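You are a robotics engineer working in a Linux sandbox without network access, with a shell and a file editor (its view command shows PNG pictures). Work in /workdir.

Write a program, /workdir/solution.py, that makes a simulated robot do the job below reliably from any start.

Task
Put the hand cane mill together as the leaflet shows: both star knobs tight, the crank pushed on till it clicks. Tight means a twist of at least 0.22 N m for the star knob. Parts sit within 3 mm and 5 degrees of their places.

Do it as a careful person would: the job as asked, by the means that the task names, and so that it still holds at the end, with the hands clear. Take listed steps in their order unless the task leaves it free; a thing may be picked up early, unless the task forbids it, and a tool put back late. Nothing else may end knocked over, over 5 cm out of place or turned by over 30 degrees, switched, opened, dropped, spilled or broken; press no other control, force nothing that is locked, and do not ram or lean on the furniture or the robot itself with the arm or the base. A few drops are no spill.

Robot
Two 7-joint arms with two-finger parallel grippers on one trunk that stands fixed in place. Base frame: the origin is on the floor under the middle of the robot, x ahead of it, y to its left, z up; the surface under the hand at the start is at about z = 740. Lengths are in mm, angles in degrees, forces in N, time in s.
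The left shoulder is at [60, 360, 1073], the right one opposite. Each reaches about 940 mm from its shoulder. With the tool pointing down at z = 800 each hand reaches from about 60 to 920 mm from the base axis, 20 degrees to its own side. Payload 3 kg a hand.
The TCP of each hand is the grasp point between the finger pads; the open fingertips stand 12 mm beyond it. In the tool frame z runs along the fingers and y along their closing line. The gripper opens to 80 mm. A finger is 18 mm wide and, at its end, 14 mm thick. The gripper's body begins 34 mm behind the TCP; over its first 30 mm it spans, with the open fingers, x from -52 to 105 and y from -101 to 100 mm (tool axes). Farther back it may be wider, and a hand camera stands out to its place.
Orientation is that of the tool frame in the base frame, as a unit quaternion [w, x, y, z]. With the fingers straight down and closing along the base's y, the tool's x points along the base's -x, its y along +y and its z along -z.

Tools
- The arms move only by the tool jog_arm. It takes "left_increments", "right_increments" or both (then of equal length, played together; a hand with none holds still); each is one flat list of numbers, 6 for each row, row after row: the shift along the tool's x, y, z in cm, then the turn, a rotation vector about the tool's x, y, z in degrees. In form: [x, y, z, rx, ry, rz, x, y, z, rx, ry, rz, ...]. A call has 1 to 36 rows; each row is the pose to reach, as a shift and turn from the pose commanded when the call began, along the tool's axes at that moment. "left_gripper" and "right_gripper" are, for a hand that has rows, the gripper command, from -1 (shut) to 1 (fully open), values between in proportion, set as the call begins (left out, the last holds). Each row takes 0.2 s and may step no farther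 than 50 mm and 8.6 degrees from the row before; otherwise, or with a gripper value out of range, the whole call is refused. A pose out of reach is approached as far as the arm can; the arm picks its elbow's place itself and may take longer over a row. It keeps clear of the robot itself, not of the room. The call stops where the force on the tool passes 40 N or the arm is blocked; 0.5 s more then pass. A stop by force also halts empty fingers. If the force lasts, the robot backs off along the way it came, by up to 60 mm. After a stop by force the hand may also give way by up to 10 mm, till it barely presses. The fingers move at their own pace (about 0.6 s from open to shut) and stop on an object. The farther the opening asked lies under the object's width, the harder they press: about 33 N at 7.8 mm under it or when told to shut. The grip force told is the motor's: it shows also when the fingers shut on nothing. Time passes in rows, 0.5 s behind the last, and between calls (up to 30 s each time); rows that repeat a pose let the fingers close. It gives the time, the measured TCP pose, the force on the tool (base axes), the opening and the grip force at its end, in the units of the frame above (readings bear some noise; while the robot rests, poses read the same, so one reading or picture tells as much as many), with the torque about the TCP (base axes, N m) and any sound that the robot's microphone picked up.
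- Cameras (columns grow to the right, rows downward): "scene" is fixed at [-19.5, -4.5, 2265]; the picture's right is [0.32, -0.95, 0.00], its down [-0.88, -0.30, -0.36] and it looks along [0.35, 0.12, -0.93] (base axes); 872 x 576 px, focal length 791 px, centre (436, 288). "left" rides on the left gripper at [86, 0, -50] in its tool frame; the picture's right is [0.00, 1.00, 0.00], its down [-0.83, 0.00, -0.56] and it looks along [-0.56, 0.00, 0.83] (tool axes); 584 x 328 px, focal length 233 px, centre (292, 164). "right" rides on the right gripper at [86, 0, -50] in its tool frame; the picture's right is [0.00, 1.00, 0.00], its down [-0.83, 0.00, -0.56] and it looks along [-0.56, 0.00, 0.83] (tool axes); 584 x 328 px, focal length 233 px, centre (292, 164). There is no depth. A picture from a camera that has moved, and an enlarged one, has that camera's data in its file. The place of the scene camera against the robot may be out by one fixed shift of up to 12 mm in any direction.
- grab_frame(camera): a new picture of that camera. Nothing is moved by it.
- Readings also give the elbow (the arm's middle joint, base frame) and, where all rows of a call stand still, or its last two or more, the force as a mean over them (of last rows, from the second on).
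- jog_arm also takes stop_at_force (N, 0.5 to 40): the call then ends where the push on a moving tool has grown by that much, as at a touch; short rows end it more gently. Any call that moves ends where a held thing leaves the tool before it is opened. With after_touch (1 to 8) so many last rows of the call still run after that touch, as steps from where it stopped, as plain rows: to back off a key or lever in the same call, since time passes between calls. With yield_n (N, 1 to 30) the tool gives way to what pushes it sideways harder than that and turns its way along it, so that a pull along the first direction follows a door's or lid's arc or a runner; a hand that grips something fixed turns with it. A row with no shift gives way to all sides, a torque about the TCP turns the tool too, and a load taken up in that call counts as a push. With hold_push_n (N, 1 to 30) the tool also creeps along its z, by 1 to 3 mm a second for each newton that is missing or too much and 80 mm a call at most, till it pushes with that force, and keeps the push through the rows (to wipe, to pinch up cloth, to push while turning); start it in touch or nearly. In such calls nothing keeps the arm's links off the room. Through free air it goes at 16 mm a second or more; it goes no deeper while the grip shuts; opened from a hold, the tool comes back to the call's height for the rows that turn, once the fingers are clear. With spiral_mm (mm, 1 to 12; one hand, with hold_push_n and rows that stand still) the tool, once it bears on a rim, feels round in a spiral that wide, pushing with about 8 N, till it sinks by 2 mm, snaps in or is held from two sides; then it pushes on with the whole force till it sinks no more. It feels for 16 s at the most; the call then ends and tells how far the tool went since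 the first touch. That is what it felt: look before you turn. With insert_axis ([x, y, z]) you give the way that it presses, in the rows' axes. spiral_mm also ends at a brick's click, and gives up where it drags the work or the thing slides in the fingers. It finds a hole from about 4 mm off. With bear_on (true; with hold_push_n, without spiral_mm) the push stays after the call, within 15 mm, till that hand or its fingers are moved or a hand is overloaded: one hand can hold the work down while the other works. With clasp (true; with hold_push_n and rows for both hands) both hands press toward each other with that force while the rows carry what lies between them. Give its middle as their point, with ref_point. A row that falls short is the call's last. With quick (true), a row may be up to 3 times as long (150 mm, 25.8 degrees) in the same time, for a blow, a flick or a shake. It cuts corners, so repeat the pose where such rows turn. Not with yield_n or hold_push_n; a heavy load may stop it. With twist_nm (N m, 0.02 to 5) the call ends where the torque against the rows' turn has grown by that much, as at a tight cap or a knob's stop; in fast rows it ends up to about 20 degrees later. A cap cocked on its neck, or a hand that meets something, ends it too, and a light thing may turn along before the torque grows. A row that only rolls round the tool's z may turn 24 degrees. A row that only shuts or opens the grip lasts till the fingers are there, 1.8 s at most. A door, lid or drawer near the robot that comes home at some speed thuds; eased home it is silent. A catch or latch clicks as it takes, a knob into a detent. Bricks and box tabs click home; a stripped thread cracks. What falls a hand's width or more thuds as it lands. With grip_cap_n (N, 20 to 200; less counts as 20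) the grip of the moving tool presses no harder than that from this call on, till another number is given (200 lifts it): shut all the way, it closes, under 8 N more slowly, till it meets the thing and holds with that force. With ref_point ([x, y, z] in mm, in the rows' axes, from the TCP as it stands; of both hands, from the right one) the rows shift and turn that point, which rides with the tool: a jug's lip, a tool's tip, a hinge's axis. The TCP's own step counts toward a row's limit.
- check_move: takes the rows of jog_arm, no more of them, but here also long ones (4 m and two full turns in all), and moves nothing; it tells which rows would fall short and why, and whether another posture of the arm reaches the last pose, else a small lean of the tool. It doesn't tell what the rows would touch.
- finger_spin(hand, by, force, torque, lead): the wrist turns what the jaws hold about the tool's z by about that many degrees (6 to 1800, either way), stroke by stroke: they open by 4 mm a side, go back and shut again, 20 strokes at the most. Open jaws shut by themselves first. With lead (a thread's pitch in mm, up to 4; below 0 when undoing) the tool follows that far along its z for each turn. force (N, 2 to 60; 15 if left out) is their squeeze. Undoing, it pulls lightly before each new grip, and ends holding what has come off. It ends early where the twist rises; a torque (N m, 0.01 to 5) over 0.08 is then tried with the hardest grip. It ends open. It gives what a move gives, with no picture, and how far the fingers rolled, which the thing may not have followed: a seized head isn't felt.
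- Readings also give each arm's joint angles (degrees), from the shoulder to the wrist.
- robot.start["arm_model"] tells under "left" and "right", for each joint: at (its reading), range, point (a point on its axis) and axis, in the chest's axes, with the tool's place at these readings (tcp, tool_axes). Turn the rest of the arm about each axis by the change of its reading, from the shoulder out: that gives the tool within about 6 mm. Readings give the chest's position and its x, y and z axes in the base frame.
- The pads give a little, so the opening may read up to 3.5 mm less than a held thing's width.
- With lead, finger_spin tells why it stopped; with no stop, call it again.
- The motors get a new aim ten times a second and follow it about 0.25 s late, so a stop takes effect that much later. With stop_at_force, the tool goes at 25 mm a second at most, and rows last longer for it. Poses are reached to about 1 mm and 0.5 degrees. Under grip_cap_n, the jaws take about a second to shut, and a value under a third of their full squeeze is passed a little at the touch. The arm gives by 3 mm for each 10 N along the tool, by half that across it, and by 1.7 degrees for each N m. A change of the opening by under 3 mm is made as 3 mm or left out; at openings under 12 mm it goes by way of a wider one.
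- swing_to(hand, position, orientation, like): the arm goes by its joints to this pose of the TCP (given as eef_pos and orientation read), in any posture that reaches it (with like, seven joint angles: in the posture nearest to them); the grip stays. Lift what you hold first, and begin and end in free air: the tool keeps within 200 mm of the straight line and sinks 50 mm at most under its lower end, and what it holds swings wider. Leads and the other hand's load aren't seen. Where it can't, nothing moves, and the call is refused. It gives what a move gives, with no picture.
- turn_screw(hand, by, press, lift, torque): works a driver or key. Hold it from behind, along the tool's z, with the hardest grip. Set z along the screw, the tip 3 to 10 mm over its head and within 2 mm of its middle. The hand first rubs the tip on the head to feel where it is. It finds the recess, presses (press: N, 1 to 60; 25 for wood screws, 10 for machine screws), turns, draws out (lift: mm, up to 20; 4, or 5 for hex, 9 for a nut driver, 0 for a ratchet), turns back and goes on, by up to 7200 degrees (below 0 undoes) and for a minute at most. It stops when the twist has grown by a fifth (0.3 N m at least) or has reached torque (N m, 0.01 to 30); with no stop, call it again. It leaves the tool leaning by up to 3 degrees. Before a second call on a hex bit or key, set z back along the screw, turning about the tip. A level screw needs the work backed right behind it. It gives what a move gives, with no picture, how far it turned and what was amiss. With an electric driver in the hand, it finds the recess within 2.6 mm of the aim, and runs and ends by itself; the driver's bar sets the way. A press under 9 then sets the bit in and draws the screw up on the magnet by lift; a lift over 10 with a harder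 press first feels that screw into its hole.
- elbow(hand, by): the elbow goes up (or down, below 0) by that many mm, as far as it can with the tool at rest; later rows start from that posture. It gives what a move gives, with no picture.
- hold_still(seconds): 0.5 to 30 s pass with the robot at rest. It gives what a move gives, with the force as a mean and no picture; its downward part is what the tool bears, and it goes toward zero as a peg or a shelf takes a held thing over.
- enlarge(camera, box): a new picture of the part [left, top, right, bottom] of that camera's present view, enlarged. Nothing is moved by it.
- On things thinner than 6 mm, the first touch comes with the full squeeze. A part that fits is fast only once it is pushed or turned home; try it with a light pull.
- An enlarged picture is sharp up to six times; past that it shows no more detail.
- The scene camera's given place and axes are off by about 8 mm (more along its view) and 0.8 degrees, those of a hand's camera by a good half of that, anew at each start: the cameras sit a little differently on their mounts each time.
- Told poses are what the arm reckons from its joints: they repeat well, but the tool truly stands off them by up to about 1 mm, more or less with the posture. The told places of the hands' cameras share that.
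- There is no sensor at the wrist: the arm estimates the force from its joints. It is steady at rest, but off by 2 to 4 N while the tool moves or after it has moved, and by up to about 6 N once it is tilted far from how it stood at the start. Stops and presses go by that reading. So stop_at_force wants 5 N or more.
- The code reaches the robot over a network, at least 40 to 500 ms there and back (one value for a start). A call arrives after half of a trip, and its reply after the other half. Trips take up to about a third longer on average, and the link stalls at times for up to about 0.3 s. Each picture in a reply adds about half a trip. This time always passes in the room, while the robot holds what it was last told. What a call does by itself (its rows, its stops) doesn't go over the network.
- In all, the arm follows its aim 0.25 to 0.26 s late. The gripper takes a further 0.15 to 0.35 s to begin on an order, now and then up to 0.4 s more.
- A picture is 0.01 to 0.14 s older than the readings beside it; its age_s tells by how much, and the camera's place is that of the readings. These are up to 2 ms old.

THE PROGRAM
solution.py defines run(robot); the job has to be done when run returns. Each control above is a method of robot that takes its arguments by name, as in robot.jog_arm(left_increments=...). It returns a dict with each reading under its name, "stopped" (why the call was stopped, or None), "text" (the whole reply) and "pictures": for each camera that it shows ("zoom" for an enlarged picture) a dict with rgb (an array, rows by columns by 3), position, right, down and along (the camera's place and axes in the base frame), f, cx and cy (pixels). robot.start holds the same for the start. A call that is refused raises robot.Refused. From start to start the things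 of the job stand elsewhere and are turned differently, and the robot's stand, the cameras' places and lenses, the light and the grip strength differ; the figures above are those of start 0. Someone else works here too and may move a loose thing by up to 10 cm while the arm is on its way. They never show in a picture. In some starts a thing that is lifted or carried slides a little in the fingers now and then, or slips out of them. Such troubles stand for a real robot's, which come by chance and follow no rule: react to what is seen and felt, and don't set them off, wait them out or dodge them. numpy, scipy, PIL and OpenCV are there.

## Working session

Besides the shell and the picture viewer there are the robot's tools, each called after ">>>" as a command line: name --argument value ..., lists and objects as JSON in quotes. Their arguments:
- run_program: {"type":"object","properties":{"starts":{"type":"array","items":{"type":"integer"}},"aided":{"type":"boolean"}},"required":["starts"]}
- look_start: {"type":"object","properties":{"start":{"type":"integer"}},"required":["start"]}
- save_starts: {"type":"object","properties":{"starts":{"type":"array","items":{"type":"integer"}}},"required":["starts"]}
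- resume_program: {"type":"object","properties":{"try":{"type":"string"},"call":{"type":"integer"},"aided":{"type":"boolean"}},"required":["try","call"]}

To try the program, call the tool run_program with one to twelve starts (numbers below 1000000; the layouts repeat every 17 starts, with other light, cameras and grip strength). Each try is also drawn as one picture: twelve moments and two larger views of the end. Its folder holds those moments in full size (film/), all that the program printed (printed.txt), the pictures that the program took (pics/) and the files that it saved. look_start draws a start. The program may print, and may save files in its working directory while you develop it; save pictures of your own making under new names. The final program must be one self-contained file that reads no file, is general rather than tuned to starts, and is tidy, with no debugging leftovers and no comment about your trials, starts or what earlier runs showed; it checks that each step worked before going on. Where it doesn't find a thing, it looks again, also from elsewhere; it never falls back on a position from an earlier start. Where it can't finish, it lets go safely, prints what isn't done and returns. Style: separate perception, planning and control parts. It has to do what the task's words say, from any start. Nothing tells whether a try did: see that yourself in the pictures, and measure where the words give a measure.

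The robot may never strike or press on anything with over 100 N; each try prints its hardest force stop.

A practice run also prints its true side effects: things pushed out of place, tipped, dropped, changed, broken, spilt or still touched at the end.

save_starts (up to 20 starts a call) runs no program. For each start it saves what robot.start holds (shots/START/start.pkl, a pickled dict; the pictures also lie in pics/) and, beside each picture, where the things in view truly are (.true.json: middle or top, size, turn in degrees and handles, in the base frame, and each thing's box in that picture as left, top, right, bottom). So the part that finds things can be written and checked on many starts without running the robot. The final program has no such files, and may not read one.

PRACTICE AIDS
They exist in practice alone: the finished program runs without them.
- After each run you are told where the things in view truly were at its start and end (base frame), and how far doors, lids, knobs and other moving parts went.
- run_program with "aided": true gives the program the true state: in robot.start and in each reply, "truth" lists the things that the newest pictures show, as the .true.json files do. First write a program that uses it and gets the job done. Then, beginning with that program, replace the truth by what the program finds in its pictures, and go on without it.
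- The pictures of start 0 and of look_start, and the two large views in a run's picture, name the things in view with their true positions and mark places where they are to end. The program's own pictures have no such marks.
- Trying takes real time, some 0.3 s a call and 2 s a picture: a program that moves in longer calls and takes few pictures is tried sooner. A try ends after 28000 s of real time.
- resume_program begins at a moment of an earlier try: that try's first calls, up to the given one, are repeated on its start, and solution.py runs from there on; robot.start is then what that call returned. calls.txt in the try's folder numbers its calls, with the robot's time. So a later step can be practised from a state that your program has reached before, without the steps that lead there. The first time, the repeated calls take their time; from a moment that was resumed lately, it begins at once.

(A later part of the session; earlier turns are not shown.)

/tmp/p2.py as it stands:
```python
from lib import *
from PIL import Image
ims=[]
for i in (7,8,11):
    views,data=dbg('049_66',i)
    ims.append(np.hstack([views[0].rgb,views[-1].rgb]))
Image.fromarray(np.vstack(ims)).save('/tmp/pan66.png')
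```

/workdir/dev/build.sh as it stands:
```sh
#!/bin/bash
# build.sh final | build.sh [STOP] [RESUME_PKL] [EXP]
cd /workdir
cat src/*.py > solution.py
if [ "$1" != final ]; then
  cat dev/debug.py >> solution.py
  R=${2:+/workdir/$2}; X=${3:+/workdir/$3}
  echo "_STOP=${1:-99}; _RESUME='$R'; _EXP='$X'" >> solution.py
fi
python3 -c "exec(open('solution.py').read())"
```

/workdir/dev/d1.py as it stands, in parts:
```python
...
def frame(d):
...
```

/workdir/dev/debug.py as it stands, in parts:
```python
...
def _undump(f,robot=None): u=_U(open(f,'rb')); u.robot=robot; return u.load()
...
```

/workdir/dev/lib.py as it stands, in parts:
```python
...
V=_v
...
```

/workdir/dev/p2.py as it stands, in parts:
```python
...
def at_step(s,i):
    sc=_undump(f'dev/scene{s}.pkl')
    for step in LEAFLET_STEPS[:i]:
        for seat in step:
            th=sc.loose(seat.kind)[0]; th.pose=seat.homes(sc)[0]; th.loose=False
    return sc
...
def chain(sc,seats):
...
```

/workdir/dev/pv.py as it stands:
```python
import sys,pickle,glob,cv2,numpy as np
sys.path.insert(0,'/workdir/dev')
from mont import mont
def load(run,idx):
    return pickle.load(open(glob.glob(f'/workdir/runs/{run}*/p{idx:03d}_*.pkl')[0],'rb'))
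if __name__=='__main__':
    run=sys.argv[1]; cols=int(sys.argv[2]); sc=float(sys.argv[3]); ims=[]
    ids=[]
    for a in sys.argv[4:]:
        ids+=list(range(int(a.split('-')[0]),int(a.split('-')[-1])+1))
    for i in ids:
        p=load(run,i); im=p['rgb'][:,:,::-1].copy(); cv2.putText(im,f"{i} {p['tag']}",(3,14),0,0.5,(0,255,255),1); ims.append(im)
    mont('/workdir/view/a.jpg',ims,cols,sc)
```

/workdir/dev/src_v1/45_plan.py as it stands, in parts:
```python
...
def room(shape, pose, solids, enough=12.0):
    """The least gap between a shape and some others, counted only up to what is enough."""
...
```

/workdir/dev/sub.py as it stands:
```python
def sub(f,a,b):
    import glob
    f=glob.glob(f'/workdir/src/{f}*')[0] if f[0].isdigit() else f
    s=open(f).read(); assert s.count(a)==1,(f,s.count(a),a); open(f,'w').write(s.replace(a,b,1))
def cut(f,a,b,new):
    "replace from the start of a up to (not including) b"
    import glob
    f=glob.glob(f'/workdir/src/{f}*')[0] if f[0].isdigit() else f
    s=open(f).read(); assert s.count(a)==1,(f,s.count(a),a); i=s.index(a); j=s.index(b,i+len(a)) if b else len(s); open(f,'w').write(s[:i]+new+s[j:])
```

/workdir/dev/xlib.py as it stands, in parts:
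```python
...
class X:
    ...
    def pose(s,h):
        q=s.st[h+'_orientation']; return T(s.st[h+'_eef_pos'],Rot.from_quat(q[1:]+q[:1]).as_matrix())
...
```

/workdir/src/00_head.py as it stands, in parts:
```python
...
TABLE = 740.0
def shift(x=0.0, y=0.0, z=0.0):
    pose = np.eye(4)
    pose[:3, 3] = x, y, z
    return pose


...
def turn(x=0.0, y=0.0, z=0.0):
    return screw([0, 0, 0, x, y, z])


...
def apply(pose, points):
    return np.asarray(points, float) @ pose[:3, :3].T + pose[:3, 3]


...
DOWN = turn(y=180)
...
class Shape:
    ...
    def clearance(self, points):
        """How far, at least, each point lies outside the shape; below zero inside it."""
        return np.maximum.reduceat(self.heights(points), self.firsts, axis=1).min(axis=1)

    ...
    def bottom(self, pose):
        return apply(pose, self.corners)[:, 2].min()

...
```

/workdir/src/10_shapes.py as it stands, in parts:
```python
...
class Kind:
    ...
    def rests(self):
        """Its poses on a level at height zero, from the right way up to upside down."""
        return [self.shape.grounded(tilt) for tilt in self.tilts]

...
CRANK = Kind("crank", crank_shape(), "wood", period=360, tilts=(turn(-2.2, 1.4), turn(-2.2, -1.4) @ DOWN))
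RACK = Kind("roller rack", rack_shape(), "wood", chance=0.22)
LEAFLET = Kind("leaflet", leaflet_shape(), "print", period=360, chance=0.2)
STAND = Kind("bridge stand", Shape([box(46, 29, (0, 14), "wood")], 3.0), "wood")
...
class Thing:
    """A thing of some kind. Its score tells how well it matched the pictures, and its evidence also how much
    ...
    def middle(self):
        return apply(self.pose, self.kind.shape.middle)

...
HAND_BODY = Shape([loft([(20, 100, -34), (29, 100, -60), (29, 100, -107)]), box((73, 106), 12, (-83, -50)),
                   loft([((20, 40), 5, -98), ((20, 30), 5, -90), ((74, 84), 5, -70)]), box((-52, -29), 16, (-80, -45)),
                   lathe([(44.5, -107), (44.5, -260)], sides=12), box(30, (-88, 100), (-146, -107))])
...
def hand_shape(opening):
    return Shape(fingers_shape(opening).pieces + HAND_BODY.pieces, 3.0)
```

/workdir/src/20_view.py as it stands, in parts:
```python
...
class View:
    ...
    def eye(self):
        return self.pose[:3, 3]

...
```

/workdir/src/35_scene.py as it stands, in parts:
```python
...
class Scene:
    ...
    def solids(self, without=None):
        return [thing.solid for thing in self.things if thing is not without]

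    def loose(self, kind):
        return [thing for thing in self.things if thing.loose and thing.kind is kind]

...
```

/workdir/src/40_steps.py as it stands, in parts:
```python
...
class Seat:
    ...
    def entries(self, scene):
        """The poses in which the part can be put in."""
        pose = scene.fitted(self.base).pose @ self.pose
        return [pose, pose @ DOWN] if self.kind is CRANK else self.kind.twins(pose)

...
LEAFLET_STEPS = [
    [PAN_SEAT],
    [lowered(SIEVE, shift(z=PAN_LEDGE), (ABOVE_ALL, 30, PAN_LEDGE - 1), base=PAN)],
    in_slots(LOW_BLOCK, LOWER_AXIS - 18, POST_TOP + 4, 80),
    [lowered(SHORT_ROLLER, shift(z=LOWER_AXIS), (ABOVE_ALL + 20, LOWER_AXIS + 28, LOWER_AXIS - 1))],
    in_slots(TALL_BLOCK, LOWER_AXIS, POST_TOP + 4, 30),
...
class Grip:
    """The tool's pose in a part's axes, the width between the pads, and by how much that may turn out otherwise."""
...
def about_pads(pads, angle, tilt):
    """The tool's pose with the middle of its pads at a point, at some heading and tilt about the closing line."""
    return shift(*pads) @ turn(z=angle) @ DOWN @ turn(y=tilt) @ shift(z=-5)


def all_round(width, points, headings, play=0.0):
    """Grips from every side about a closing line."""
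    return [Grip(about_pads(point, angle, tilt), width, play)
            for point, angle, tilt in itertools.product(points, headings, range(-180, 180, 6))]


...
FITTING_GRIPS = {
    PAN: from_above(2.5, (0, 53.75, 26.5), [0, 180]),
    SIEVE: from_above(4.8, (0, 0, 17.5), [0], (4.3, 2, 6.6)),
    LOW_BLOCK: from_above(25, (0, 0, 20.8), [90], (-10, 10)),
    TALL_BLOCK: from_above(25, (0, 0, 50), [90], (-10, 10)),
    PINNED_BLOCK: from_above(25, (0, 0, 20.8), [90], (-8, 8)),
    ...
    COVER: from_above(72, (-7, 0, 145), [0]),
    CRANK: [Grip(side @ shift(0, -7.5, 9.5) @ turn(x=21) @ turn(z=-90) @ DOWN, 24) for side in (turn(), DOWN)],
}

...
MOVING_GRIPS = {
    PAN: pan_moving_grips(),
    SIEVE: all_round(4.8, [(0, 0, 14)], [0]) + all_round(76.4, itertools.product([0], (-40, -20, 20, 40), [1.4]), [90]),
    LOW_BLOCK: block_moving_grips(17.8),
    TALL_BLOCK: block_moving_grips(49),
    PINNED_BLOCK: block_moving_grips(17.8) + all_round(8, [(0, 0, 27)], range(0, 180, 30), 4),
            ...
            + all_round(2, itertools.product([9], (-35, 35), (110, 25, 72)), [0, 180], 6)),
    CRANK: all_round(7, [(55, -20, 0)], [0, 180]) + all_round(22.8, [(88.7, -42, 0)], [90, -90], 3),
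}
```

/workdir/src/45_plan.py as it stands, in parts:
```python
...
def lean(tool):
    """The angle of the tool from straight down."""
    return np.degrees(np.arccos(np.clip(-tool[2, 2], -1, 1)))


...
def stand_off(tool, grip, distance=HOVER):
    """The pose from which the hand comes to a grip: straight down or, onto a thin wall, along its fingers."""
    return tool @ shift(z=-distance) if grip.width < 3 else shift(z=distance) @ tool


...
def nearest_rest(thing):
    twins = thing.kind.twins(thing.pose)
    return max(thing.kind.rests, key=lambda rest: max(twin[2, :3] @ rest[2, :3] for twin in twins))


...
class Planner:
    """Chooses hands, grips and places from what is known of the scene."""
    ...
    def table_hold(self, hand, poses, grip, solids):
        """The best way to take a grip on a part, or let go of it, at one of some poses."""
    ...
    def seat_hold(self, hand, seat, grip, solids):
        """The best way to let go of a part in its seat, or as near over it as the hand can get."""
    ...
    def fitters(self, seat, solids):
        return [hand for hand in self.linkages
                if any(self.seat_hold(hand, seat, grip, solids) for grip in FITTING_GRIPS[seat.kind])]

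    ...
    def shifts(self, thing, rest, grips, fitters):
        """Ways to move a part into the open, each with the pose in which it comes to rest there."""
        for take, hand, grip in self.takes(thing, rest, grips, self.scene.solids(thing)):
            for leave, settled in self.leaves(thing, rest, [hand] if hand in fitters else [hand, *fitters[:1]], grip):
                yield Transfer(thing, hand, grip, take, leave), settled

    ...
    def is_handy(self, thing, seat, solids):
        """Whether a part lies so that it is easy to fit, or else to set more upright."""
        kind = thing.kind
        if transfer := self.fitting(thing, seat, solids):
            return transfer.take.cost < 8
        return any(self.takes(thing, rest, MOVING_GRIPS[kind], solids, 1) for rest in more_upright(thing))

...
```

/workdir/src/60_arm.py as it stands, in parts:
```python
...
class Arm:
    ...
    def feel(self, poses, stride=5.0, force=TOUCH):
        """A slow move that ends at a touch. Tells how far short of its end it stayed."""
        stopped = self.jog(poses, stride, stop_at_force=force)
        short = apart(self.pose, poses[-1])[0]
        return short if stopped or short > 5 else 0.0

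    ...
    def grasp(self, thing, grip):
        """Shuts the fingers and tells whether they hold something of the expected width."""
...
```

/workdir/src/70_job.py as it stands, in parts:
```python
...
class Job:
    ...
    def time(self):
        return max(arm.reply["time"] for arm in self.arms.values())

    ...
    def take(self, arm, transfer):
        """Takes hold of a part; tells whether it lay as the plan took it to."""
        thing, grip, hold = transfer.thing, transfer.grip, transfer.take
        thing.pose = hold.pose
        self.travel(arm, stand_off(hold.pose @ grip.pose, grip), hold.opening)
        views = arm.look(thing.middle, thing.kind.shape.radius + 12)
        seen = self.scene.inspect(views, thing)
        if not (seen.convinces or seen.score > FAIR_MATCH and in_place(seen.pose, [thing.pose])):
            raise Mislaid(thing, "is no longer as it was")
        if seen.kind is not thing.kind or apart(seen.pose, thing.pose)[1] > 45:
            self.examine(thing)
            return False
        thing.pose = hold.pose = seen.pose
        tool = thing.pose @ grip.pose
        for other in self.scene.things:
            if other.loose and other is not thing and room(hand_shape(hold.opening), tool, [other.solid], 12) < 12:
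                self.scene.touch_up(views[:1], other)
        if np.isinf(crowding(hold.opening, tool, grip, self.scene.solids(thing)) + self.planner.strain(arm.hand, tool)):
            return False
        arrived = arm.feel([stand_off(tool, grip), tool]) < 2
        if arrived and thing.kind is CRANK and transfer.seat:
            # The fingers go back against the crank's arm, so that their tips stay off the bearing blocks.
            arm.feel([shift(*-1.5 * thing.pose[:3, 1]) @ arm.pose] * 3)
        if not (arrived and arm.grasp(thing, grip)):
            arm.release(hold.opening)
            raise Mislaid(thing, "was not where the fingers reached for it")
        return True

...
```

```bash
cd /workdir; cat dev/p1.py dev/p2.py; sed -n 1,58p src/10_shapes.py; sed -n 215,457p src/45_plan.py
```

```text
from lib import *
KINDS={k.name:k for k in globals().values() if isinstance(k,Kind)}
def layout(s):
    sc=Scene(None)
    for n,p in pickle.load(open(f'dev/lay{s}.pkl','rb')):
        if n in KINDS and n!='bridge stand': sc.things.append(Thing(KINDS[n],p,loose=n not in('frame','leaflet','roller rack')))
    sc.frame=sc.things[0]; sc.things.append(Thing(STAND,sc.loose(BRIDGE)[0].pose@shift(z=-14),loose=False))
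    sc.table=Shape([box((-320,500),(-670,615),2000).moved(sc.frame.pose)])
    return sc
st=pickle.load(open('shots/0/start.pkl','rb')); L={h:Linkage(st,h) for h in('left','right')}
if __name__=='__main__':
  for s in map(int,sys.argv[1:]):
    sc=layout(s); out=[]; t0=time.time()
    for step in LEAFLET_STEPS:
        seats=list(step); n=0
        while seats:
            n+=1
            try: p=Planner(sc,L).next_transfer(seats); assert n<7
            except (Setback,AssertionError) as e:
                out.append(seats[0].kind.name.upper()+'!!'); th=sc.loose(seats[0].kind)[0]; th.pose=sc.frame.pose@seats.pop().pose; th.loose=False; continue
            nm=p.thing.kind.name[:3]
            out.append(f"{p.hand[0]}{p.take.cost:.0f}" if p.seat else f"[{nm.upper()}:{p.hand[0]}{p.take.cost:.0f} w{p.grip.width} t{lean(p.take.pose@p.grip.pose):.0f}]")
            p.thing.pose=p.leave.pose
            if p.seat: p.thing.loose=False; seats.remove(p.seat)
    print(s,' '.join(out),'%.0fs'%(time.time()-t0))
from lib import *; from lib import _undump
st=pickle.load(open('shots/0/start.pkl','rb')); L={h:Linkage(st,h) for h in('left','right')}
def at_step(s,i):
    sc=_undump(f'dev/scene{s}.pkl')
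    for step in LEAFLET_STEPS[:i]:
        for seat in step:
            th=sc.loose(seat.kind)[0]; th.pose=seat.homes(sc)[0]; th.loose=False
    return sc
def settle_(th):
    r=nearest_rest(th); tw=max(th.kind.twins(th.pose),key=lambda t:t[2,:3]@r[2,:3])
    m=th.middle; R=tipped(tw[:3,:3]@r[2,:3]); th.pose=shift(z=TABLE)@th.kind.shape.grounded(shift(*m)@R@shift(*-m)@tw)
def chain(sc,seats):
    pl=Planner(sc,L); out=[]; seats=list(seats)
    for n in range(10):
        try: p=pl.next_transfer(seats)
        except Setback as e: return out+['FAIL']
        out.append(f"{p.hand[0]}{p.take.cost:.0f}" if p.seat else f"[{p.thing.kind.name[:3]}:{p.hand[0]}{p.take.cost:.0f} w{p.grip.width:.0f} t{lean(p.take.pose@p.grip.pose):.0f}>{lean(p.leave.pose@p.grip.pose):.0f}]")
        p.thing.pose=p.leave.pose
        if p.seat:
            p.thing.loose=False; seats.remove(p.seat)
            if not seats: return out
        else: settle_(p.thing)
    return out+['LOOP']
if __name__=='__main__':
  rng=np.random.default_rng(int(sys.argv[1])); mode=sys.argv[2]
  for i in map(int,sys.argv[3:]):
    kind=LEAFLET_STEPS[i][0].kind
    for j,rest in enumerate(kind.rests):
      for rep in range(2):
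        s=rng.integers(12); sc=at_step(s,i); seats=list(LEAFLET_STEPS[i])
        if len(seats)>1:
            seat=seats.pop(rng.integers(2)); th=sc.loose(kind)[0]; th.pose=seat.homes(sc)[0]; th.loose=False
        th=sc.loose(kind)[0]; c=th.middle if mode=='own' else sc.frame.middle
        while True:
            p=shift(*c[:2]+rng.uniform(-1,1,2)*(100 if mode=='own' else 170),TABLE)@turn(z=rng.uniform(0,360))@rest
            if room(kind.shape,p,sc.solids(th),3)>1 and sc.table.clearance(p[None,:3,3])[0]<-30: break
        th.pose=p; t=time.time(); r=chain(sc,seats)
        print(kind.name[:6],j,'s',s,V(apply(inverse(sc.frame.pose),p[:3,3])[:2] if mode!='own' else p[:2,3],0),' '.join(r),'%.0fs'%(time.time()-t),flush=True)


# The mill's axes: the origin is on the table midway between the uprights, y runs
# along the rollers towards the gears and z is up.
SIDES = (-1, 1)
UPRIGHT = 58.5
STUD = 21.35
POCKET = 93.8
PLATE = 10.0
PAN_LEDGE = 12.0
POST_TOP = 155.0
STUD_TOP = 179.5
LONG_SHAFT = 100.0
PITCH = 1.25


def frame_shape():
    pieces = [loft([(70.2, (-80.1, 117.6), 0), (70.2, (-80.1, 117.6), 6.1), (66.3, (-76.2, 113.7), PLATE)], "green")]
    for side in SIDES:
        thick = side * UPRIGHT + np.array([-7.8, 7.8])
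        pieces.append(loft([(44.5, thick, PLATE), (28.8, thick, 51.8)], "green"))
        for post in SIDES:
            wide, narrow = (post * np.array([inner, 28.8]) for inner in (13.9, 15.5))
            top, tip = (STUD_TOP, 3.0) if post == side else (164.4, 2.5)
            pieces += [loft([(wide, thick, 51.8), (wide, thick, 150.9), (narrow, thick, POST_TOP)], "green"),
                       lathe([(3.8, POST_TOP), (3.8, top - 2), (tip, top)], at=(post * STUD, side * UPRIGHT), sides=16),
                       lathe([(5.2, PLATE), (5.2, 12)], at=(post * 58.5, 17.2 + side * 83.7), sides=12)]
        pieces += [box((side * 57.05, side * 61.4), 29.9, (PLATE, 15), "green"),
                   box((side * 37.3, side * 41.2), (72.1, 115.5), (PLATE, 16.3), "green"),
                   box(41.2, (POCKET + side * 17.15, POCKET + side * 21.7), (PLATE, 16.3), "green")]
    return Shape(pieces, 2.5)


def pan_shape():
    outer = np.array([(43.3, 50.4), (41.9, 53.6), (38.7, 55), (-38.7, 55), (-41.9, 53.6), (-43.3, 50.4)])
    outer = np.vstack([outer, -outer])
    inner = outer * [0.936, 0.95]
    rings = [(outer, 0), (outer, 22), (outer * [0.97, 0.976], 23.5), (inner, 22), (inner, 0)]
    walls = [Piece([(*ring[k - j], z) for ring, z in rings for j in (0, 1)]) for k in range(len(outer))]
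    ledges = [box(40, (side * 46, side * 52.5), (2, PAN_LEDGE)) for side in SIDES]
    return Shape([box(41, 53, (0, 2)), *walls, *ledges], 2.5)


def block_shape(height, top_groove, bottom_groove, pin=False):
    angles = np.linspace(0, np.pi, 7)
    across, deep = 6.5 * np.cos(angles), 6.5 * np.sin(angles)
    pieces = [Piece([(12.5 * end, across[j], z) for end in SIDES for j in (k, k + 1)
                     for z in (deep[j] * bottom_groove, height - deep[j] * top_groove)], "brass") for k in range(6)]
    for side in SIDES:
        pieces.append(box(12.5, (side * 6.5, side * 13), (0, height), "brass"))
        pieces += [box((end * 8.75, end * 12.5), (side * 13, side * 19), (0, height), "brass") for end in SIDES]
    if pin:
        pieces.append(lathe([(4, height), (4, 28), (2.7, 30)], "brass", sides=16))
    return Shape(pieces, 1.2)


def roller_shape(shaft):
    pieces = [rod(21.8, -44, 44), rod(5.8, 44, 80.2), rod(25.5, 80.2, 93.5, "black"),
    for twin in kind.twins(rest):
        tool = twin @ grip.pose
        if abs(tool[2, 1]) < 0.1 and lean(tool) < 62 + most:
            for slant in sorted(range(-most, most + 1, 3), key=abs):
                pose = shift(z=TABLE) @ kind.shape.grounded(tool @ turn(y=slant) @ inverse(grip.pose))
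                if workable(pose @ grip.pose, openings(grip)[0]):
                    found.append((pose, abs(slant)))
                    break
    return found


@dataclass
class Hold:
    """A way for the hand to be at a part: the part's pose, the opening of the free fingers, and the cost."""
    pose: np.ndarray
    opening: float
    cost: float


@dataclass
class Transfer:
    """Which hand takes a thing how, and where it lets go: in a seat, or else on the table."""
    thing: Thing
    hand: str
    grip: Grip
    take: Hold
    leave: Hold
    seat: Seat = None

    @property
    def cost(self):
        return self.take.cost + self.leave.cost


def cheapest(options):
    possible = [option for option in options if option and np.isfinite(option.cost)]
    return min(possible, key=lambda option: option.cost, default=None)


class Planner:
    """Chooses hands, grips and places from what is known of the scene."""

    def __init__(self, scene, linkages):
        self.scene = scene
        self.linkages = linkages
        self.tried = []

    def strain(self, hand, tool, lift=HOVER):
        linkage = self.linkages[hand]
        return sum(linkage.strain(shift(z=height) @ tool) for height in (0, lift))

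    def staleness(self, hand, tool):
        """The cost of reaching again for a place from which no part has come away for good."""
        count = sum(other == hand and in_place(tool, [earlier]) for other, earlier in self.tried[-12:])
        return 2 * count if count < 5 else np.inf

    def vantages(self, hand, thing):
        """Up to three poses on different sides from which a hand's camera shows most of a thing, the best first."""
        linkage, solids, rated = self.linkages[hand], self.scene.solids(thing), []
        facing = shift(*thing.middle) @ turn(z=linkage.bearing(thing.pose)[0])
        tall_part_astray = self.scene.missing([COVER, PAN]) or thing.doubtful and thing.kind in (COVER, PAN)
        floor = TABLE + (155 if tall_part_astray else 12)
        for angle in range(0, 360, 30):
            for slant, height in itertools.product((0, 25, 45), (110, 170, 230)):
                tool = facing @ turn(y=-slant) @ turn(z=angle) @ shift(56 - 0.6 * height, 0, height) @ DOWN
                if (np.isfinite(strain := self.strain(hand, tool)) and linkage.wrist_room(tool, solids) > 20
                        and HAND_BODY.bottom(tool) > TABLE + 40 and hand_shape(80).bottom(tool) > floor
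                        and room(hand_shape(80), tool, self.scene.solids() + self.scene.strangers, 22) >= 22):
                    effort = strain / 100 + height / 2000 + slant / 100
                    rated.append((share_in_sight(apply(tool, (86, 0, -50)), thing, solids) - effort, tool))
                    break
        chosen = []
        for _, tool in sorted(rated, key=lambda entry: -entry[0]):
            if all(apart(tool, other)[1] > 80 for other in chosen):
                chosen.append(tool)
        return chosen[:3]

    def table_hold(self, hand, poses, grip, solids):
        """The best way to take a grip on a part, or let go of it, at one of some poses."""
        wide, narrow = openings(grip)
        options = []
        for pose in poses:
            tool = pose @ grip.pose
            if (workable(tool, wide) and np.isfinite(strain := self.strain(hand, tool))
                    and self.linkages[hand].wrist_room(tool, solids) > 3):
                cost, opening = crowding(wide, tool, grip, solids), wide
                if cost > 4:
                    cost, opening = min((cost, wide), (crowding(narrow, tool, grip, solids) + 2, narrow))
                doubt = 12 - room(hand_shape(wide), tool, self.scene.strangers)
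                cost += strain + doubt / 3 + awkwardness(pose, grip) + self.staleness(hand, tool)
                options.append(Hold(pose, opening, cost))
        return cheapest(options)

    def is_open(self, seat, solids):
        """Whether none of the loose things among some solids lies in a seat or on the way into it."""
        loose = [thing.solid for thing in self.scene.things
                 if thing.loose and any(thing.pose is pose for _, pose in solids)]
        base = self.scene.fitted(seat.base).pose
        way = np.linspace(seat.stations[0], (0, 0, 0), 10)
        return all(room(seat.kind.shape, base @ shift(*offset) @ seat.pose, loose, 0) > -1 for offset in way)

    def seat_hold(self, hand, seat, grip, solids):
        """The best way to let go of a part in its seat, or as near over it as the hand can get."""
        opening = openings(grip)[1]
        options = []
        for pose in seat.entries(self.scene) * self.is_open(seat, solids):
            tool = pose @ grip.pose
            if lean(tool) < 45 and np.isfinite(strain := self.strain(hand, tool, seat.stations[0][2])):
                options.append(Hold(pose, opening, strain + release_height(seat, tool, opening, solids) / 10))
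        return cheapest(options)

    def fitters(self, seat, solids):
        return [hand for hand in self.linkages
                if any(self.seat_hold(hand, seat, grip, solids) for grip in FITTING_GRIPS[seat.kind])]

    def fitting(self, thing, seat, solids):
        """The best way to bring a part from the table to a seat with one grip."""
        options = []
        for hand, grip in itertools.product(self.linkages, FITTING_GRIPS[thing.kind]):
            take = self.table_hold(hand, thing.kind.twins(thing.pose), grip, solids)
            leave = take and self.seat_hold(hand, seat, grip, solids)
            options.append(leave and Transfer(thing, hand, grip, take, leave, seat))
        return cheapest(options)

    def free_spots(self, thing, hands, most=8):
        """Open places on the table within easy reach of some hands."""
        spots = np.array(list(itertools.product(range(300, 800, 30), range(-600, 630, 30), [TABLE])))
        usable = self.scene.table.clearance(spots) < -max(110, 40 + thing.kind.shape.radius)
        for hand in hands:
            usable &= abs(np.linalg.norm((spots - self.linkages[hand].shoulder)[:, :2], axis=1) - 560) < 170
        spots = spots[usable]
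        taken = np.vstack([apply(pose, shape.wires[::3]) for shape, pose in self.scene.solids() + self.scene.strangers])
        free = np.minimum(cKDTree(taken[:, :2]).query(spots[:, :2])[0], 125 + thing.kind.shape.radius / 2)
        merit = free - 0.05 * np.linalg.norm(spots - thing.middle, axis=1)
        return spots[np.argsort(-merit)[:most]]

    def takes(self, thing, rest, grips, solids, most=6):
        """The best few ways for any hand to take a thing so that it can be left in a resting pose."""
        kind, poses = thing.kind, thing.kind.twins(thing.pose)
        prospects, found = [], []
        for grip in grips:
            usable = [pose for pose in poses if workable(pose @ grip.pose, openings(grip)[0])]
            if usable and (slants := [slant for _, slant in landings(kind, rest, grip)]):
                prospects.append((min(slants) / 3, min(awkwardness(pose, grip) for pose in usable), grip, usable))
        for tipping, effort, grip, usable in sorted(prospects, key=lambda entry: sum(entry[:2])):
            if len(found) >= most and tipping + effort + 3 > found[0][0]:
                break
            if any(lets_by(kind, landing, grip) for landing, _ in landings(kind, rest, grip)):
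                usable = [pose for pose in usable if lets_by(kind, pose, grip)]
                for hand in self.linkages:
                    if hold := self.table_hold(hand, usable, grip, solids):
                        found.append((hold.cost + tipping, hold, hand, grip))
                found.sort(key=lambda entry: entry[0])
        return [entry[1:] for entry in found[:most]]

    def leaves(self, thing, rest, hands, grip):
        """Ways for the first of some hands to leave a part in the open, where all of them reach it,
        each with the pose in which it comes to rest there."""
        kind, solids = thing.kind, self.scene.solids(thing)
        ways = [(landing, slant) for landing, slant in landings(kind, rest, grip) if lets_by(kind, landing, grip)]
        for spot in self.free_spots(thing, hands):
            options = []
            for angle, (landing, slant) in itertools.product(range(0, 360, 30), ways):
                place = shift(*spot[:2]) @ turn(z=angle) @ shift(*-apply(rest, kind.shape.middle)[:2])
                if room(kind.shape, place @ landing, solids, 20) >= 20:
                    if leave := self.table_hold(hands[0], [place @ landing], grip, solids):
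                        leave.cost += slant / 3
                        options.append((leave, place @ shift(z=TABLE) @ rest))
            yield from sorted(options, key=lambda option: option[0].cost)[:6]

    def shifts(self, thing, rest, grips, fitters):
        """Ways to move a part into the open, each with the pose in which it comes to rest there."""
        for take, hand, grip in self.takes(thing, rest, grips, self.scene.solids(thing)):
            for leave, settled in self.leaves(thing, rest, [hand] if hand in fitters else [hand, *fitters[:1]], grip):
                yield Transfer(thing, hand, grip, take, leave), settled

    def refuge(self, transfer):
        """Where to put down a part that did not get to its goal: where it came from, or else in the open."""
        thing, hand, grip, origin = transfer.thing, transfer.hand, transfer.grip, transfer.take.pose
        hold = self.table_hold(hand, [origin], grip, self.scene.solids(thing))
        hold = hold or next(self.leaves(thing, as_it_lies(thing.kind, origin), [hand], grip), [transfer.take])[0]
        self.tried.append((hand, hold.pose @ grip.pose))
        return hold

    def is_handy(self, thing, seat, solids):
        """Whether a part lies so that it is easy to fit, or else to set more upright."""
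        kind = thing.kind
        if transfer := self.fitting(thing, seat, solids):
            return transfer.take.cost < 8
        return any(self.takes(thing, rest, MOVING_GRIPS[kind], solids, 1) for rest in more_upright(thing))

    def moving(self, thing, seat=None, roughly=False):
        """A way to put a part down in the open; if a seat is given, so that it is nearer to being fitted."""
        kind, solids = thing.kind, self.scene.solids(thing)
        fitters = self.fitters(seat, solids) if seat else []
        grips = rough_grips(thing) if roughly else FITTING_GRIPS[kind] + MOVING_GRIPS[kind]
        same = as_it_lies(kind, thing.pose) if roughly else nearest_rest(thing)
        if not seat:
            return next(self.shifts(thing, same, grips, fitters), [None])[0]
        for rest in [same] if roughly else [*more_upright(thing), same]:
            first = None
            for transfer, settled in itertools.islice(self.shifts(thing, rest, grips, fitters), 30 * bool(fitters)):
                if self.is_handy(Thing(kind, settled), seat, solids):
                    return transfer
                first = first or transfer
            if first and rest is not same:
                return first
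        return None

    def clearing(self, thing, seat):
        """A way to move the loose part that is most in the hand's way, at a thing or at its seat."""
        seat_free = self.fitters(seat, self.scene.solids(thing))
        if not seat_free and not self.fitters(seat, [other.solid for other in self.scene.things if not other.loose]):
            raise Setback(f"no hand can get at the place of the {thing.kind.name}")
        place = thing.middle if seat_free else seat.entries(self.scene)[0][:3, 3]

        def distance(other):
            return np.linalg.norm((apply(other.pose, other.kind.shape.wires) - place)[:, :2], axis=1).min()

        others = [other for other in self.scene.things if other.loose and other is not thing and distance(other) < 125]
        others.sort(key=lambda other: distance(other) / (other.middle[2] - TABLE))
        ways = (self.moving(other, roughly=roughly) for roughly in (False, True) for other in others)
        return next(filter(None, ways), None)

    def next_transfer(self, seats):
        """What to do next towards filling some seats of one kind."""
        things = self.scene.loose(seats[0].kind)
        if not things:
            raise Setback(f"no {seats[0].kind.name} is to be seen")
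        direct = {(thing, seat): self.fitting(thing, seat, self.scene.solids(thing))
                  for thing in things for seat in seats}

        def cost(pair):
            return direct[pair].cost if direct[pair] else 50

        pairings = [list(zip(some, order))
                    for some in itertools.permutations(things) for order in itertools.permutations(seats)]
        pair = min(min(pairings, key=lambda pairing: sum(map(cost, pairing))), key=cost)
        transfer = direct[pair] or self.moving(*pair) or self.clearing(*pair) or self.moving(*pair, roughly=True)
        if not transfer:
            raise Mislaid(pair[0], "lies where no hand can get at it")
        self.tried.append((transfer.hand, transfer.take.pose @ transfer.grip.pose))
        return transfer
```

```bash
cd /workdir && cat > dev/t.py <<'EOF'
from sub import *
sub('40','''    CRANK: [Grip(side @ shift(0, -7.5, 9.5) @ turn(x=21) @ turn(z=-90) @ DOWN, 24) for side in (turn(), DOWN)],
''','''    CRANK: [Grip(shift(y=-20) @ turn(x=roll) @ about_pads((radius, 0, 2), 0, tilt), 7)
            for roll in (0, 180) for radius, tilt in ((39, 28), (47, 21), (56, 13))],
''')
sub('70','''        arrived = arm.feel([stand_off(tool, grip), tool]) < 2
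        if arrived and thing.kind is CRANK and transfer.seat:
            # The fingers go back against the crank's arm, so that their tips stay off the bearing blocks.
            arm.feel([shift(*-1.5 * thing.pose[:3, 1]) @ arm.pose] * 3)
        if not (arrived and arm.grasp(thing, grip)):
''','''        if not (arm.feel([stand_off(tool, grip), tool]) < 2 and arm.grasp(thing, grip)):
''')
EOF
dev/py dev/t.py; sed -n 150,214p src/45_plan.py
cat > dev/p3.py <<'EOF'
from p2 import *
sc=at_step(0,11); seat=LEAFLET_STEPS[11][0]; th=sc.loose(CRANK)[0]
for g in FITTING_GRIPS[CRANK]:
    for p in seat.entries(sc):
        t=p@g.pose
        if lean(t)<45: print(V(g.pose[:3,3]),'room',[round(room(hand_shape(15),p@shift(y=d)@g.pose,[x.solid for x in sc.things if not x.loose],12),1) for d in (0,2,5)],'table',[round(hand_shape(23).bottom(r@g.pose),1) for r in CRANK.rests if lean(r@g.pose)<45],'self',round(room(HAND_BODY,g.pose,[(CRANK.shape,np.eye(4))],20),1))
for s in range(12):
    sc=at_step(s,11); pl=Planner(sc,L); th=sc.loose(CRANK)[0]
    holds=[f"{h[0]}{i}:{x.cost:.0f}" for h in L for i,g in enumerate(FITTING_GRIPS[CRANK]) if (x:=pl.seat_hold(h,seat,g,sc.solids(th)))]
    print(s,' '.join(holds),chain(sc,[seat]))
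EOF
dev/py dev/p3.py
```

```text
TIGHT = 1.5
HOVER = 65.0


def workable(tool, opening):
    """Whether the hand can come down to a pose as far as the table is concerned."""
    return (lean(tool) < 62 and abs(tool[2, 1]) < 0.3
            and HAND_BODY.bottom(tool) > TABLE + 3 and fingers_shape(opening).bottom(tool) > TABLE + 0.8)


def stand_off(tool, grip, distance=HOVER):
    """The pose from which the hand comes to a grip: straight down or, onto a thin wall, along its fingers."""
    return tool @ shift(z=-distance) if grip.width < 3 else shift(z=distance) @ tool


def crowding(opening, tool, grip, solids):
    """The cost of bringing the hand to a pose; infinite where it would touch something."""
    last = [stand_off(tool, grip, distance) for distance in (0, 12, 30, 60)]
    least = 12.0
    for pose in last + [shift(z=height) @ last[-1] for height in (25, 50, 75, 105)]:
        least = room(hand_shape(opening), pose, solids, least) if least >= TIGHT else 0
    return 24 / least if least >= TIGHT else np.inf


def release_height(seat, tool, opening, solids, gap=TIGHT):
    """How far over a seat the hand has to stop; infinite if that is more than the part may slide."""
    free = (height for height in np.arange(0, seat.slide + 1, 1.5)
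            if room(hand_shape(opening), shift(z=height) @ tool, solids, TIGHT) >= gap)
    return next(free, np.inf)


def openings(grip):
    return [round(np.clip(grip.width + spare, 13, 80)) for spare in (14, 7)]


def lets_by(kind, pose, grip):
    """Whether the open hand can come to a grip without touching the part itself."""
    hand, tool = hand_shape(openings(grip)[0]), pose @ grip.pose
    return all(room(hand, stand_off(tool, grip, distance), [(kind.shape, pose)], 2) > 0.5 for distance in (0, 20, 45))


def awkwardness(pose, grip):
    return grip.play + lean(pose @ grip.pose) / 8


def as_it_lies(kind, pose):
    return kind.shape.grounded(shift(*-pose[:3, 3]) @ pose)


def nearest_rest(thing):
    twins = thing.kind.twins(thing.pose)
    return max(thing.kind.rests, key=lambda rest: max(twin[2, :3] @ rest[2, :3] for twin in twins))


def more_upright(thing):
    """The resting poses in which a thing is clearly more upright than it is now."""
    uprightness = max(twin[2, 2] for twin in thing.kind.twins(thing.pose))
    return [rest for rest in thing.kind.rests if rest[2, 2] > uprightness + (0.01 if uprightness > 0.7 else 0.5)]


def landings(kind, rest, grip):
    """The poses at the table's origin in which a hand with this grip can let go of a part so that it
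    settles as in a resting pose, each with the angle by which it has to tip for that."""
    found, most = [], 45 if kind is SIEVE else 18Traceback (most recent call last):
  File "/workdir/dev/p3.py", line 2, in <module>
    sc=at_step(0,11); seat=LEAFLET_STEPS[11][0]; th=sc.loose(CRANK)[0]
  File "/workdir/dev/p2.py", line 7, in at_step
    th=sc.loose(seat.kind)[0]; th.pose=seat.homes(sc)[0]; th.loose=False
       ~~~~~~~~~~~~~~~~~~~^^^
IndexError: list index out of range
```

```bash
cd /workdir && cat > dev/p3.py <<'EOF'
from p2 import *
from lib import _undump
import glob
seat=LEAFLET_STEPS[11][0]; seen=set(); first=True
for f in sorted(glob.glob('runs/0[45]*/state11_*.pkl'),reverse=True)+sorted(glob.glob('runs/03[78]*/state11_*.pkl')):
    s=int(f.split('start')[1].split('/')[0])
    if s%17 in seen: continue
    try: job=_undump(f)
    except Exception as e: print(f,e); continue
    seen.add(s%17); sc=job.scene; pl=Planner(sc,L)
    if not sc.loose(CRANK): continue
    th=sc.loose(CRANK)[0]
    for g in FITTING_GRIPS[CRANK]*first:
        for p in seat.entries(sc):
            t=p@g.pose
            if lean(t)<45: print(V(g.pose[:3,3]),'room',[round(room(hand_shape(15),p@shift(y=d)@g.pose,[x.solid for x in sc.things if not x.loose],12),1) for d in (0,2,5)],'table',[round(hand_shape(21).bottom(r@g.pose),1) for r in CRANK.rests if lean(r@g.pose)<45],'self',round(room(HAND_BODY,g.pose,[(CRANK.shape,np.eye(4))],20),1))
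    first=False
    holds=[f"{h[0]}{i}:{x.cost:.0f}" for h in L for i,g in enumerate(FITTING_GRIPS[CRANK]) if (x:=pl.seat_hold(h,seat,g,sc.solids(th)))]
    print(s,s%17,' '.join(holds),chain(sc,[seat]))
EOF
dev/py dev/p3.py
```

```text
[41.3 -20.0 6.4] room [8.4, 7.4, 5.7] table [np.float64(3.8)] self 14.7
[48.8 -20.0 6.7] room [10.7, 8.7, 8.1] table [np.float64(4.0)] self 17.4
[57.1 -20.0 6.9] room [11.8, 9.8, 7.6] table [np.float64(4.3)] self 20
[41.3 -20.0 -6.4] room [3.1, 3.1, 3.1] table [np.float64(3.8)] self 14.7
[48.8 -20.0 -6.7] room [4.0, 4.0, 4.0] table [np.float64(4.0)] self 17.4
[57.1 -20.0 -6.9] room [3.8, 3.8, 3.8] table [np.float64(4.3)] self 20
31245 16 l0:0 l1:0 l2:0 l3:0 l4:0 l5:0 r0:0 r1:0 r2:0 r3:0 r4:0 r5:0 ['r4']
20014 5 l0:0 l1:0 l2:0 l3:0 l4:0 l5:0 r3:0 r4:0 r5:0 ['FAIL']
79 11 l0:0 l1:0 l2:0 l3:0 l4:0 l5:0 r0:0 r1:0 r2:0 r3:0 r4:0 r5:0 ['[cra:r3 w7 t3>3]', 'r4']
78 10 l0:0 l1:0 l2:0 l3:0 l4:0 l5:0 r0:0 r1:0 r2:0 r3:0 r4:0 r5:0 ['r4']
77 9 l0:0 l1:0 l2:0 l3:0 l4:0 l5:0 r0:0 r1:0 r2:0 r3:0 r4:0 r5:0 ['r4']
76 8 l0:0 l1:0 l2:0 l3:0 l4:0 l5:0 r1:1 r2:0 r3:0 r4:0 r5:0 ['r4']
75 7 l0:0 l1:0 l2:0 l3:0 l4:0 l5:0 r0:0 r1:0 r2:0 r3:0 r4:0 r5:0 ['[cra:r3 w7 t5>5]', 'r4']
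74 6 l0:0 l1:0 l2:0 l3:0 l4:0 l5:0 r0:0 r1:0 r2:0 r3:0 r4:0 r5:0 ['[cra:r3 w7 t3>3]', 'r4']
66 15 l0:0 l1:0 l2:0 l3:0 l4:0 l5:0 r1:0 r2:0 r3:0 r4:0 r5:0 ['r4']
70 2 l0:0 l1:0 l2:0 l3:0 l4:0 l5:0 r1:0 r2:0 r3:0 r4:0 r5:0 ['r4']
69 1 l0:0 l1:0 l2:0 l3:0 l4:0 l5:0 r0:0 r1:0 r2:0 r3:0 r4:0 r5:0 ['r4']
68 0 l0:0 l1:0 l2:0 l3:0 l4:0 l5:0 r0:0 r1:0 r2:0 r3:0 r4:0 r5:0 ['r4']
65 14 l0:0 l1:0 l2:0 l3:0 l4:0 l5:0 r2:1 r3:0 r4:0 r5:0 ['r4']
64 13 l0:0 l1:0 l2:0 l3:0 l4:0 l5:0 r0:0 r1:0 r2:0 r3:0 r4:0 r5:0 ['r4']
63 12 l0:0 l1:0 l2:0 l3:0 l4:0 l5:0 r0:0 r1:0 r2:0 r3:0 r4:0 r5:0 ['r4']
72 4 l0:0 l1:0 l2:0 l3:0 l4:0 l5:0 r0:0 r1:0 r2:0 r3:0 r4:0 r5:0 ['r4']
71 3 l0:0 l1:0 l2:0 l3:1 l4:0 l5:0 r2:0 r3:0 r4:0 r5:0 ['r4']
```

```bash
cd /workdir && cat > dev/t.py <<'EOF'
from p2 import *
from lib import _undump
import glob
seat=LEAFLET_STEPS[11][0]
job=_undump(glob.glob('runs/052_start20014/state11_*.pkl')[0]); sc=job.scene; pl=Planner(sc,L); th=sc.loose(CRANK)[0]
print(th.pose.round(2), sc.frame.pose[:3,3], [(sh.middle.round(),round(sh.radius)) for sh,_ in sc.strangers],[(t.kind.name,t.middle.round()) for t in sc.things if t.kind in(LEAFLET,RACK,STAND)])
so=sc.solids(th)
for h in L:
    print(h,[(g.width,round(lean(th.pose@g.pose)),round(x.cost)) for g in FITTING_GRIPS[CRANK]+MOVING_GRIPS[CRANK] if (x:=pl.table_hold(h,[th.pose],g,so))])
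print(pl.fitters(seat,so))
for tr,settled in itertools.islice(pl.shifts(th,nearest_rest(th),FITTING_GRIPS[CRANK]+MOVING_GRIPS[CRANK],pl.fitters(seat,so)),8): print(tr.hand,tr.grip.width,V(settled[:3,3]),pl.is_handy(Thing(CRANK,settled),seat,so))
EOF
dev/py dev/t.py; awk '/STEP 11 crank/{f=1} f' runs/052_start20014/log.txt | grep -v "^  " | head
```

```text
[[   0.89   -0.45    0.    753.4 ]
 [   0.45    0.89    0.05 -136.65]
 [  -0.02   -0.04    1.    752.24]
 [   0.      0.      0.      1.  ]] [621.59 179.04 739.83] [(array([947., 652., 800.]), 130), (array([1043., -332.,  800.]), 133)] [('leaflet', array([988.,  96., 869.])), ('roller rack', array([737., 402., 759.])), ('bridge stand', array([794., 143., 747.]))]
left []
right [(7, 29, 6), (7, 23, 5), (7, 17, 4), (7, 11, 4), (7, 5, 3), (7, 3, 3), (7, 3, 8), (7, 5, 8), (7, 11, 9), (7, 17, 11), (7, 23, 13), (7, 29, 16), (7, 35, 21), (7, 41, 23), (7, 47, 26)]
['left', 'right']
right 7 [732.8 -374.1 752.2] False
right 7 [717.1 -344.6 752.2] False
right 7 [718.3 -311.2 752.2] False
right 7 [761.2 -391.7 752.2] False
right 7 [735.9 -282.8 752.2] False
right 7 [765.4 -267.1 752.2] False
right 7 [702.8 -374.1 752.2] False
right 7 [687.1 -344.6 752.2] False
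==== STEP 11 crank call 530 t 1233.1
PLAN crank right seat from [753 -137] to [628 100 861] cost 5+6 w 24 lean 19
inspect crank  0.56 [-0.8 2.8 0.1 -0.0 -0.0 0.0] truth-est [0.9 -0.4 0.0] tilt 88 <79>
held crank 0.54 [-0.4 -0.1 -0.5 -0.0 0.6 0.3] truth-est [0.2 -0.9 -0.8] tilt 91 <80>
remeasure frame True [-0.1 1.0 0.0 -0.0 0.0 0.0]
held crank 0.60 [-0.0 -0.1 -0.1 0.0 0.5 0.1] truth-est [-0.0 -0.5 -0.6] tilt 90 <81>
remeasure frame False [-0.0 -0.0 0.0 0.0 -0.0 -0.0]
confirm crank True 0.76 vis 0.84 [-0.0 -0.5 0.2 -0.7 -0.0 0.1] truth-est [0.1 -0.8 0.3] tilt 90 <82>
```

```bash
cd /workdir && cat > dev/t.py <<'EOF'
from sub import *
sub('40','((39, 28), (47, 21), (56, 13))','((41, 29), (49, 22), (58, 15))')
sub('45','''    def fitters(self, seat, solids):
        return [hand for hand in self.linkages
                if any(self.seat_hold(hand, seat, grip, solids) for grip in FITTING_GRIPS[seat.kind])]
''','''    def fitters(self, thing, seat, solids):
        """The hands that can bring a part into a seat, if possible with the side up that is up now."""
        grips = FITTING_GRIPS[thing.kind]
        grips = [grip for grip in grips if lean(thing.pose @ grip.pose) < 45] or grips
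        return [hand for hand in self.linkages if any(self.seat_hold(hand, seat, grip, solids) for grip in grips)]
''')
sub('45','fitters = self.fitters(seat, solids) if seat else []','fitters = self.fitters(thing, seat, solids) if seat else []')
sub('45','''        seat_free = self.fitters(seat, self.scene.solids(thing))
        if not seat_free and not self.fitters(seat, [other.solid for other in self.scene.things if not other.loose]):
''','''        seat_free = self.fitters(thing, seat, self.scene.solids(thing))
        fixed = [other.solid for other in self.scene.things if not other.loose]
        if not seat_free and not self.fitters(thing, seat, fixed):
''')
EOF
dev/py dev/t.py; dev/py dev/p3.py
cat > dev/p4.py <<'EOF'
from p2 import *
from lib import _undump
import glob
seat=LEAFLET_STEPS[11][0]; fs=sorted(glob.glob('runs/0[45]*/state11_*.pkl')); rng=np.random.default_rng(int(sys.argv[1]))
for k in range(int(sys.argv[2])):
    f=fs[rng.integers(len(fs))]; sc=_undump(f).scene
    if not sc.loose(CRANK): continue
    th=sc.loose(CRANK)[0]; c=th.middle if k%2 else apply(sc.frame.pose,(0,-130,0))
    while True:
        r=CRANK.rests[rng.integers(2)]
        p=shift(*c[:2]+rng.uniform(-1,1,2)*100,TABLE)@turn(z=rng.uniform(0,360))@shift(*-apply(r,CRANK.shape.middle)[:2])@r
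        if room(CRANK.shape,p,sc.solids(th),3)>1 and sc.table.clearance(p[None,:3,3])[0]<-30: break
    th.pose=p; t=time.time(); r=chain(sc,[seat])
    print(f.split('/')[1],V(p[:2,3],0),' '.join(r),'%.0fs'%(time.time()-t),flush=True)
EOF
(dev/py dev/p4.py 1 25 > /tmp/a.txt &  dev/py dev/p4.py 2 25 > /tmp/b.txt; wait; cat /tmp/a.txt /tmp/b.txt | awk '{printf "%s | ", substr($0,index($0,"["))} END{print ""}')
```

```text
[43.4 -20.0 6.4] room [9.6, 8.7, 5.7] table [np.float64(3.7)] self 13.5
[50.9 -20.0 6.6] room [10.7, 10.1, 10.1] table [np.float64(3.9)] self 16.5
[59.3 -20.0 6.8] room [12.0, 10.8, 9.0] table [np.float64(4.1)] self 20
[43.4 -20.0 -6.4] room [6.1, 6.1, 5.7] table [np.float64(3.7)] self 13.5
[50.9 -20.0 -6.6] room [7.0, 7.0, 7.0] table [np.float64(3.9)] self 16.5
[59.3 -20.0 -6.8] room [8.2, 8.2, 8.2] table [np.float64(4.1)] self 20
31245 16 l0:0 l1:0 l2:0 l3:0 l4:0 l5:0 r0:0 r1:0 r2:0 r3:0 r4:0 r5:0 ['r4']
20014 5 l0:0 l1:0 l2:0 l3:0 l4:0 l5:0 r3:0 r4:0 r5:0 ['[cra:r3 w7 t5>5]', 'l4']
79 11 l0:0 l1:0 l2:0 l3:0 l4:0 l5:0 r0:0 r1:0 r2:0 r3:0 r4:0 r5:0 ['[cra:r3 w7 t3>3]', 'r4']
78 10 l0:0 l1:0 l2:0 l3:0 l4:0 l5:0 r0:1 r1:0 r2:0 r3:0 r4:0 r5:0 ['r4']
77 9 l0:0 l1:0 l2:0 l3:0 l4:0 l5:0 r0:0 r1:0 r2:0 r3:0 r4:0 r5:0 ['r4']
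76 8 l0:0 l1:0 l2:0 l3:0 l4:0 l5:0 r2:0 r3:0 r4:0 r5:0 ['r4']
75 7 l0:0 l1:0 l2:0 l3:0 l4:0 l5:0 r0:0 r1:0 r2:0 r3:0 r4:0 r5:0 ['[cra:r3 w7 t5>5]', 'r4']
74 6 l0:0 l1:0 l2:0 l3:0 l4:0 l5:0 r0:0 r1:0 r2:0 r3:0 r4:0 r5:0 ['[cra:r3 w7 t3>3]', 'r4']
66 15 l0:0 l1:0 l2:0 l3:0 l4:0 l5:0 r1:0 r2:0 r3:0 r4:0 r5:0 ['r4']
70 2 l0:0 l1:0 l2:0 l3:0 l4:0 l5:0 r1:1 r2:0 r3:0 r4:0 r5:0 ['r4']
69 1 l0:0 l1:0 l2:0 l3:0 l4:0 l5:0 r0:0 r1:0 r2:0 r3:0 r4:0 r5:0 ['r4']
68 0 l0:0 l1:0 l2:0 l3:0 l4:0 l5:0 r0:0 r1:0 r2:0 r3:0 r4:0 r5:0 ['r4']
65 14 l0:0 l1:0 l2:0 l3:0 l4:0 l5:0 r3:0 r4:0 r5:0 ['[cra:r2 w7 t3>3]', 'l4']
64 13 l0:0 l1:0 l2:0 l3:0 l4:0 l5:0 r0:0 r1:0 r2:0 r3:0 r4:0 r5:0 ['r4']
63 12 l0:0 l1:0 l2:0 l3:0 l4:0 l5:0 r0:0 r1:0 r2:0 r3:0 r4:0 r5:0 ['r4']
72 4 l0:0 l1:0 l2:0 l3:0 l4:0 l5:0 r0:0 r1:0 r2:0 r3:0 r4:0 r5:0 ['r4']
71 3 l0:0 l1:0 l2:0 l3:1 l4:0 l5:0 r3:0 r4:0 r5:0 ['[cra:r2 w7 t3>3]', 'l4']
[742 23] r4 0s | [692 -332] r4 0s | [558 -89] r4 0s | [511 -174] r4 0s | [717 -209] l5 0s | [683 -153] r4 0s | [580 -55] FAIL 1s | [923 -249] [cra:r6 w23 t4>4] r4 0s | [644 65] l4 0s | [608 -4] l4 0s | [595 19] [cra:r5 w23 t3>3] r4 1s | [797 -202] r9 0s | [595 -173] r4 0s | [707 -68] l4 0s | [686 -53] r4 0s | [758 -465] r4 0s | [505 -42] r4 0s | [626 -230] r19 0s | [594 65] l4 0s | [678 -199] r6 0s | [568 -51] l4 0s | [744 -124] r7 0s | [457 16] [cra:r8 w7 t23>23] r4 1s | [643 -234] [cra:r2 w7 t3>3] l4 0s | [566 -185] r4 0s | [546 6] [cra:r5 w23 t3>3] r4 1s | [726 -98] [cra:r2 w7 t3>3] l4 0s | [577 -16] r8 0s | [724 -301] r12 0s | [497 -1] r4 0s | [822 -232] [cra:r4 w7 t11>11] r4 0s | [618 102] l6 0s | [750 -74] r21 0s | [704 -194] r4 0s | [755 -125] r4 0s | [732 -170] r4 0s | [547 -174] l4 0s | [500 -9] l4 0s | [678 -221] r4 0s | [510 -81] r4 0s | [519 -262] r4 0s | [684 3] l4 0s | [696 -32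] [cra:r3 w7 t3>3] r4 0s | [562 64] l4 0s | [821 -112] [cra:r3 w7 t3>3] l4 0s | [532 -88] l4 0s | [762 -38] [cra:r5 w23 t3>3] r4 1s | [645 14] l4 0s | [839 -144] [cra:r2 w7 t3>3] r4 0s | [672 51] l4 0s | 
```

```bash
cd /workdir && grep FAIL /tmp/a.txt; cat > dev/t.py <<'EOF'
from sub import *
sub('40','''    CRANK: all_round(7, [(55, -20, 0)], [0, 180]) + all_round(22.8, [(88.7, -42, 0)], [90, -90], 3),
''','''    CRANK: (all_round(7, [(50, -20, 0)], [0, 180]) + all_round(7, [(28, -20, 0)], [0, 180], 2)
            + all_round(23.4, [(88.7, -42, 0), (0, -5, 0)], [90, -90], 3)),
''')
EOF
dev/py dev/t.py; sed -i "s|    print(f.split|    if 'FAIL' in r or 'LOOP' in r: print('##',V(unscrew(inverse(sc.frame.pose)@p),0),V(apply(inverse(sc.frame.pose)@p,(88,-60,0)),0))\n    print(f.split|" dev/p4.py
(dev/py dev/p4.py 1 120 > /tmp/a.txt &  dev/py dev/p4.py 2 120 > /tmp/b.txt; wait; cat /tmp/a.txt /tmp/b.txt | grep -A1 "##"; cat /tmp/a.txt /tmp/b.txt | grep -c "cra:")
```

```text
048_start58 [580 -55] FAIL 1s
## [-0 -106 13 2 3 -179] [-89 -48 13]
048_start58 [580 -55] FAIL 2s
66
```

```bash
cd /workdir && awk 'length>120' src/*.py; cp -r src dev/src_v9; bash dev/build.sh
```

```text
(no output)
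```

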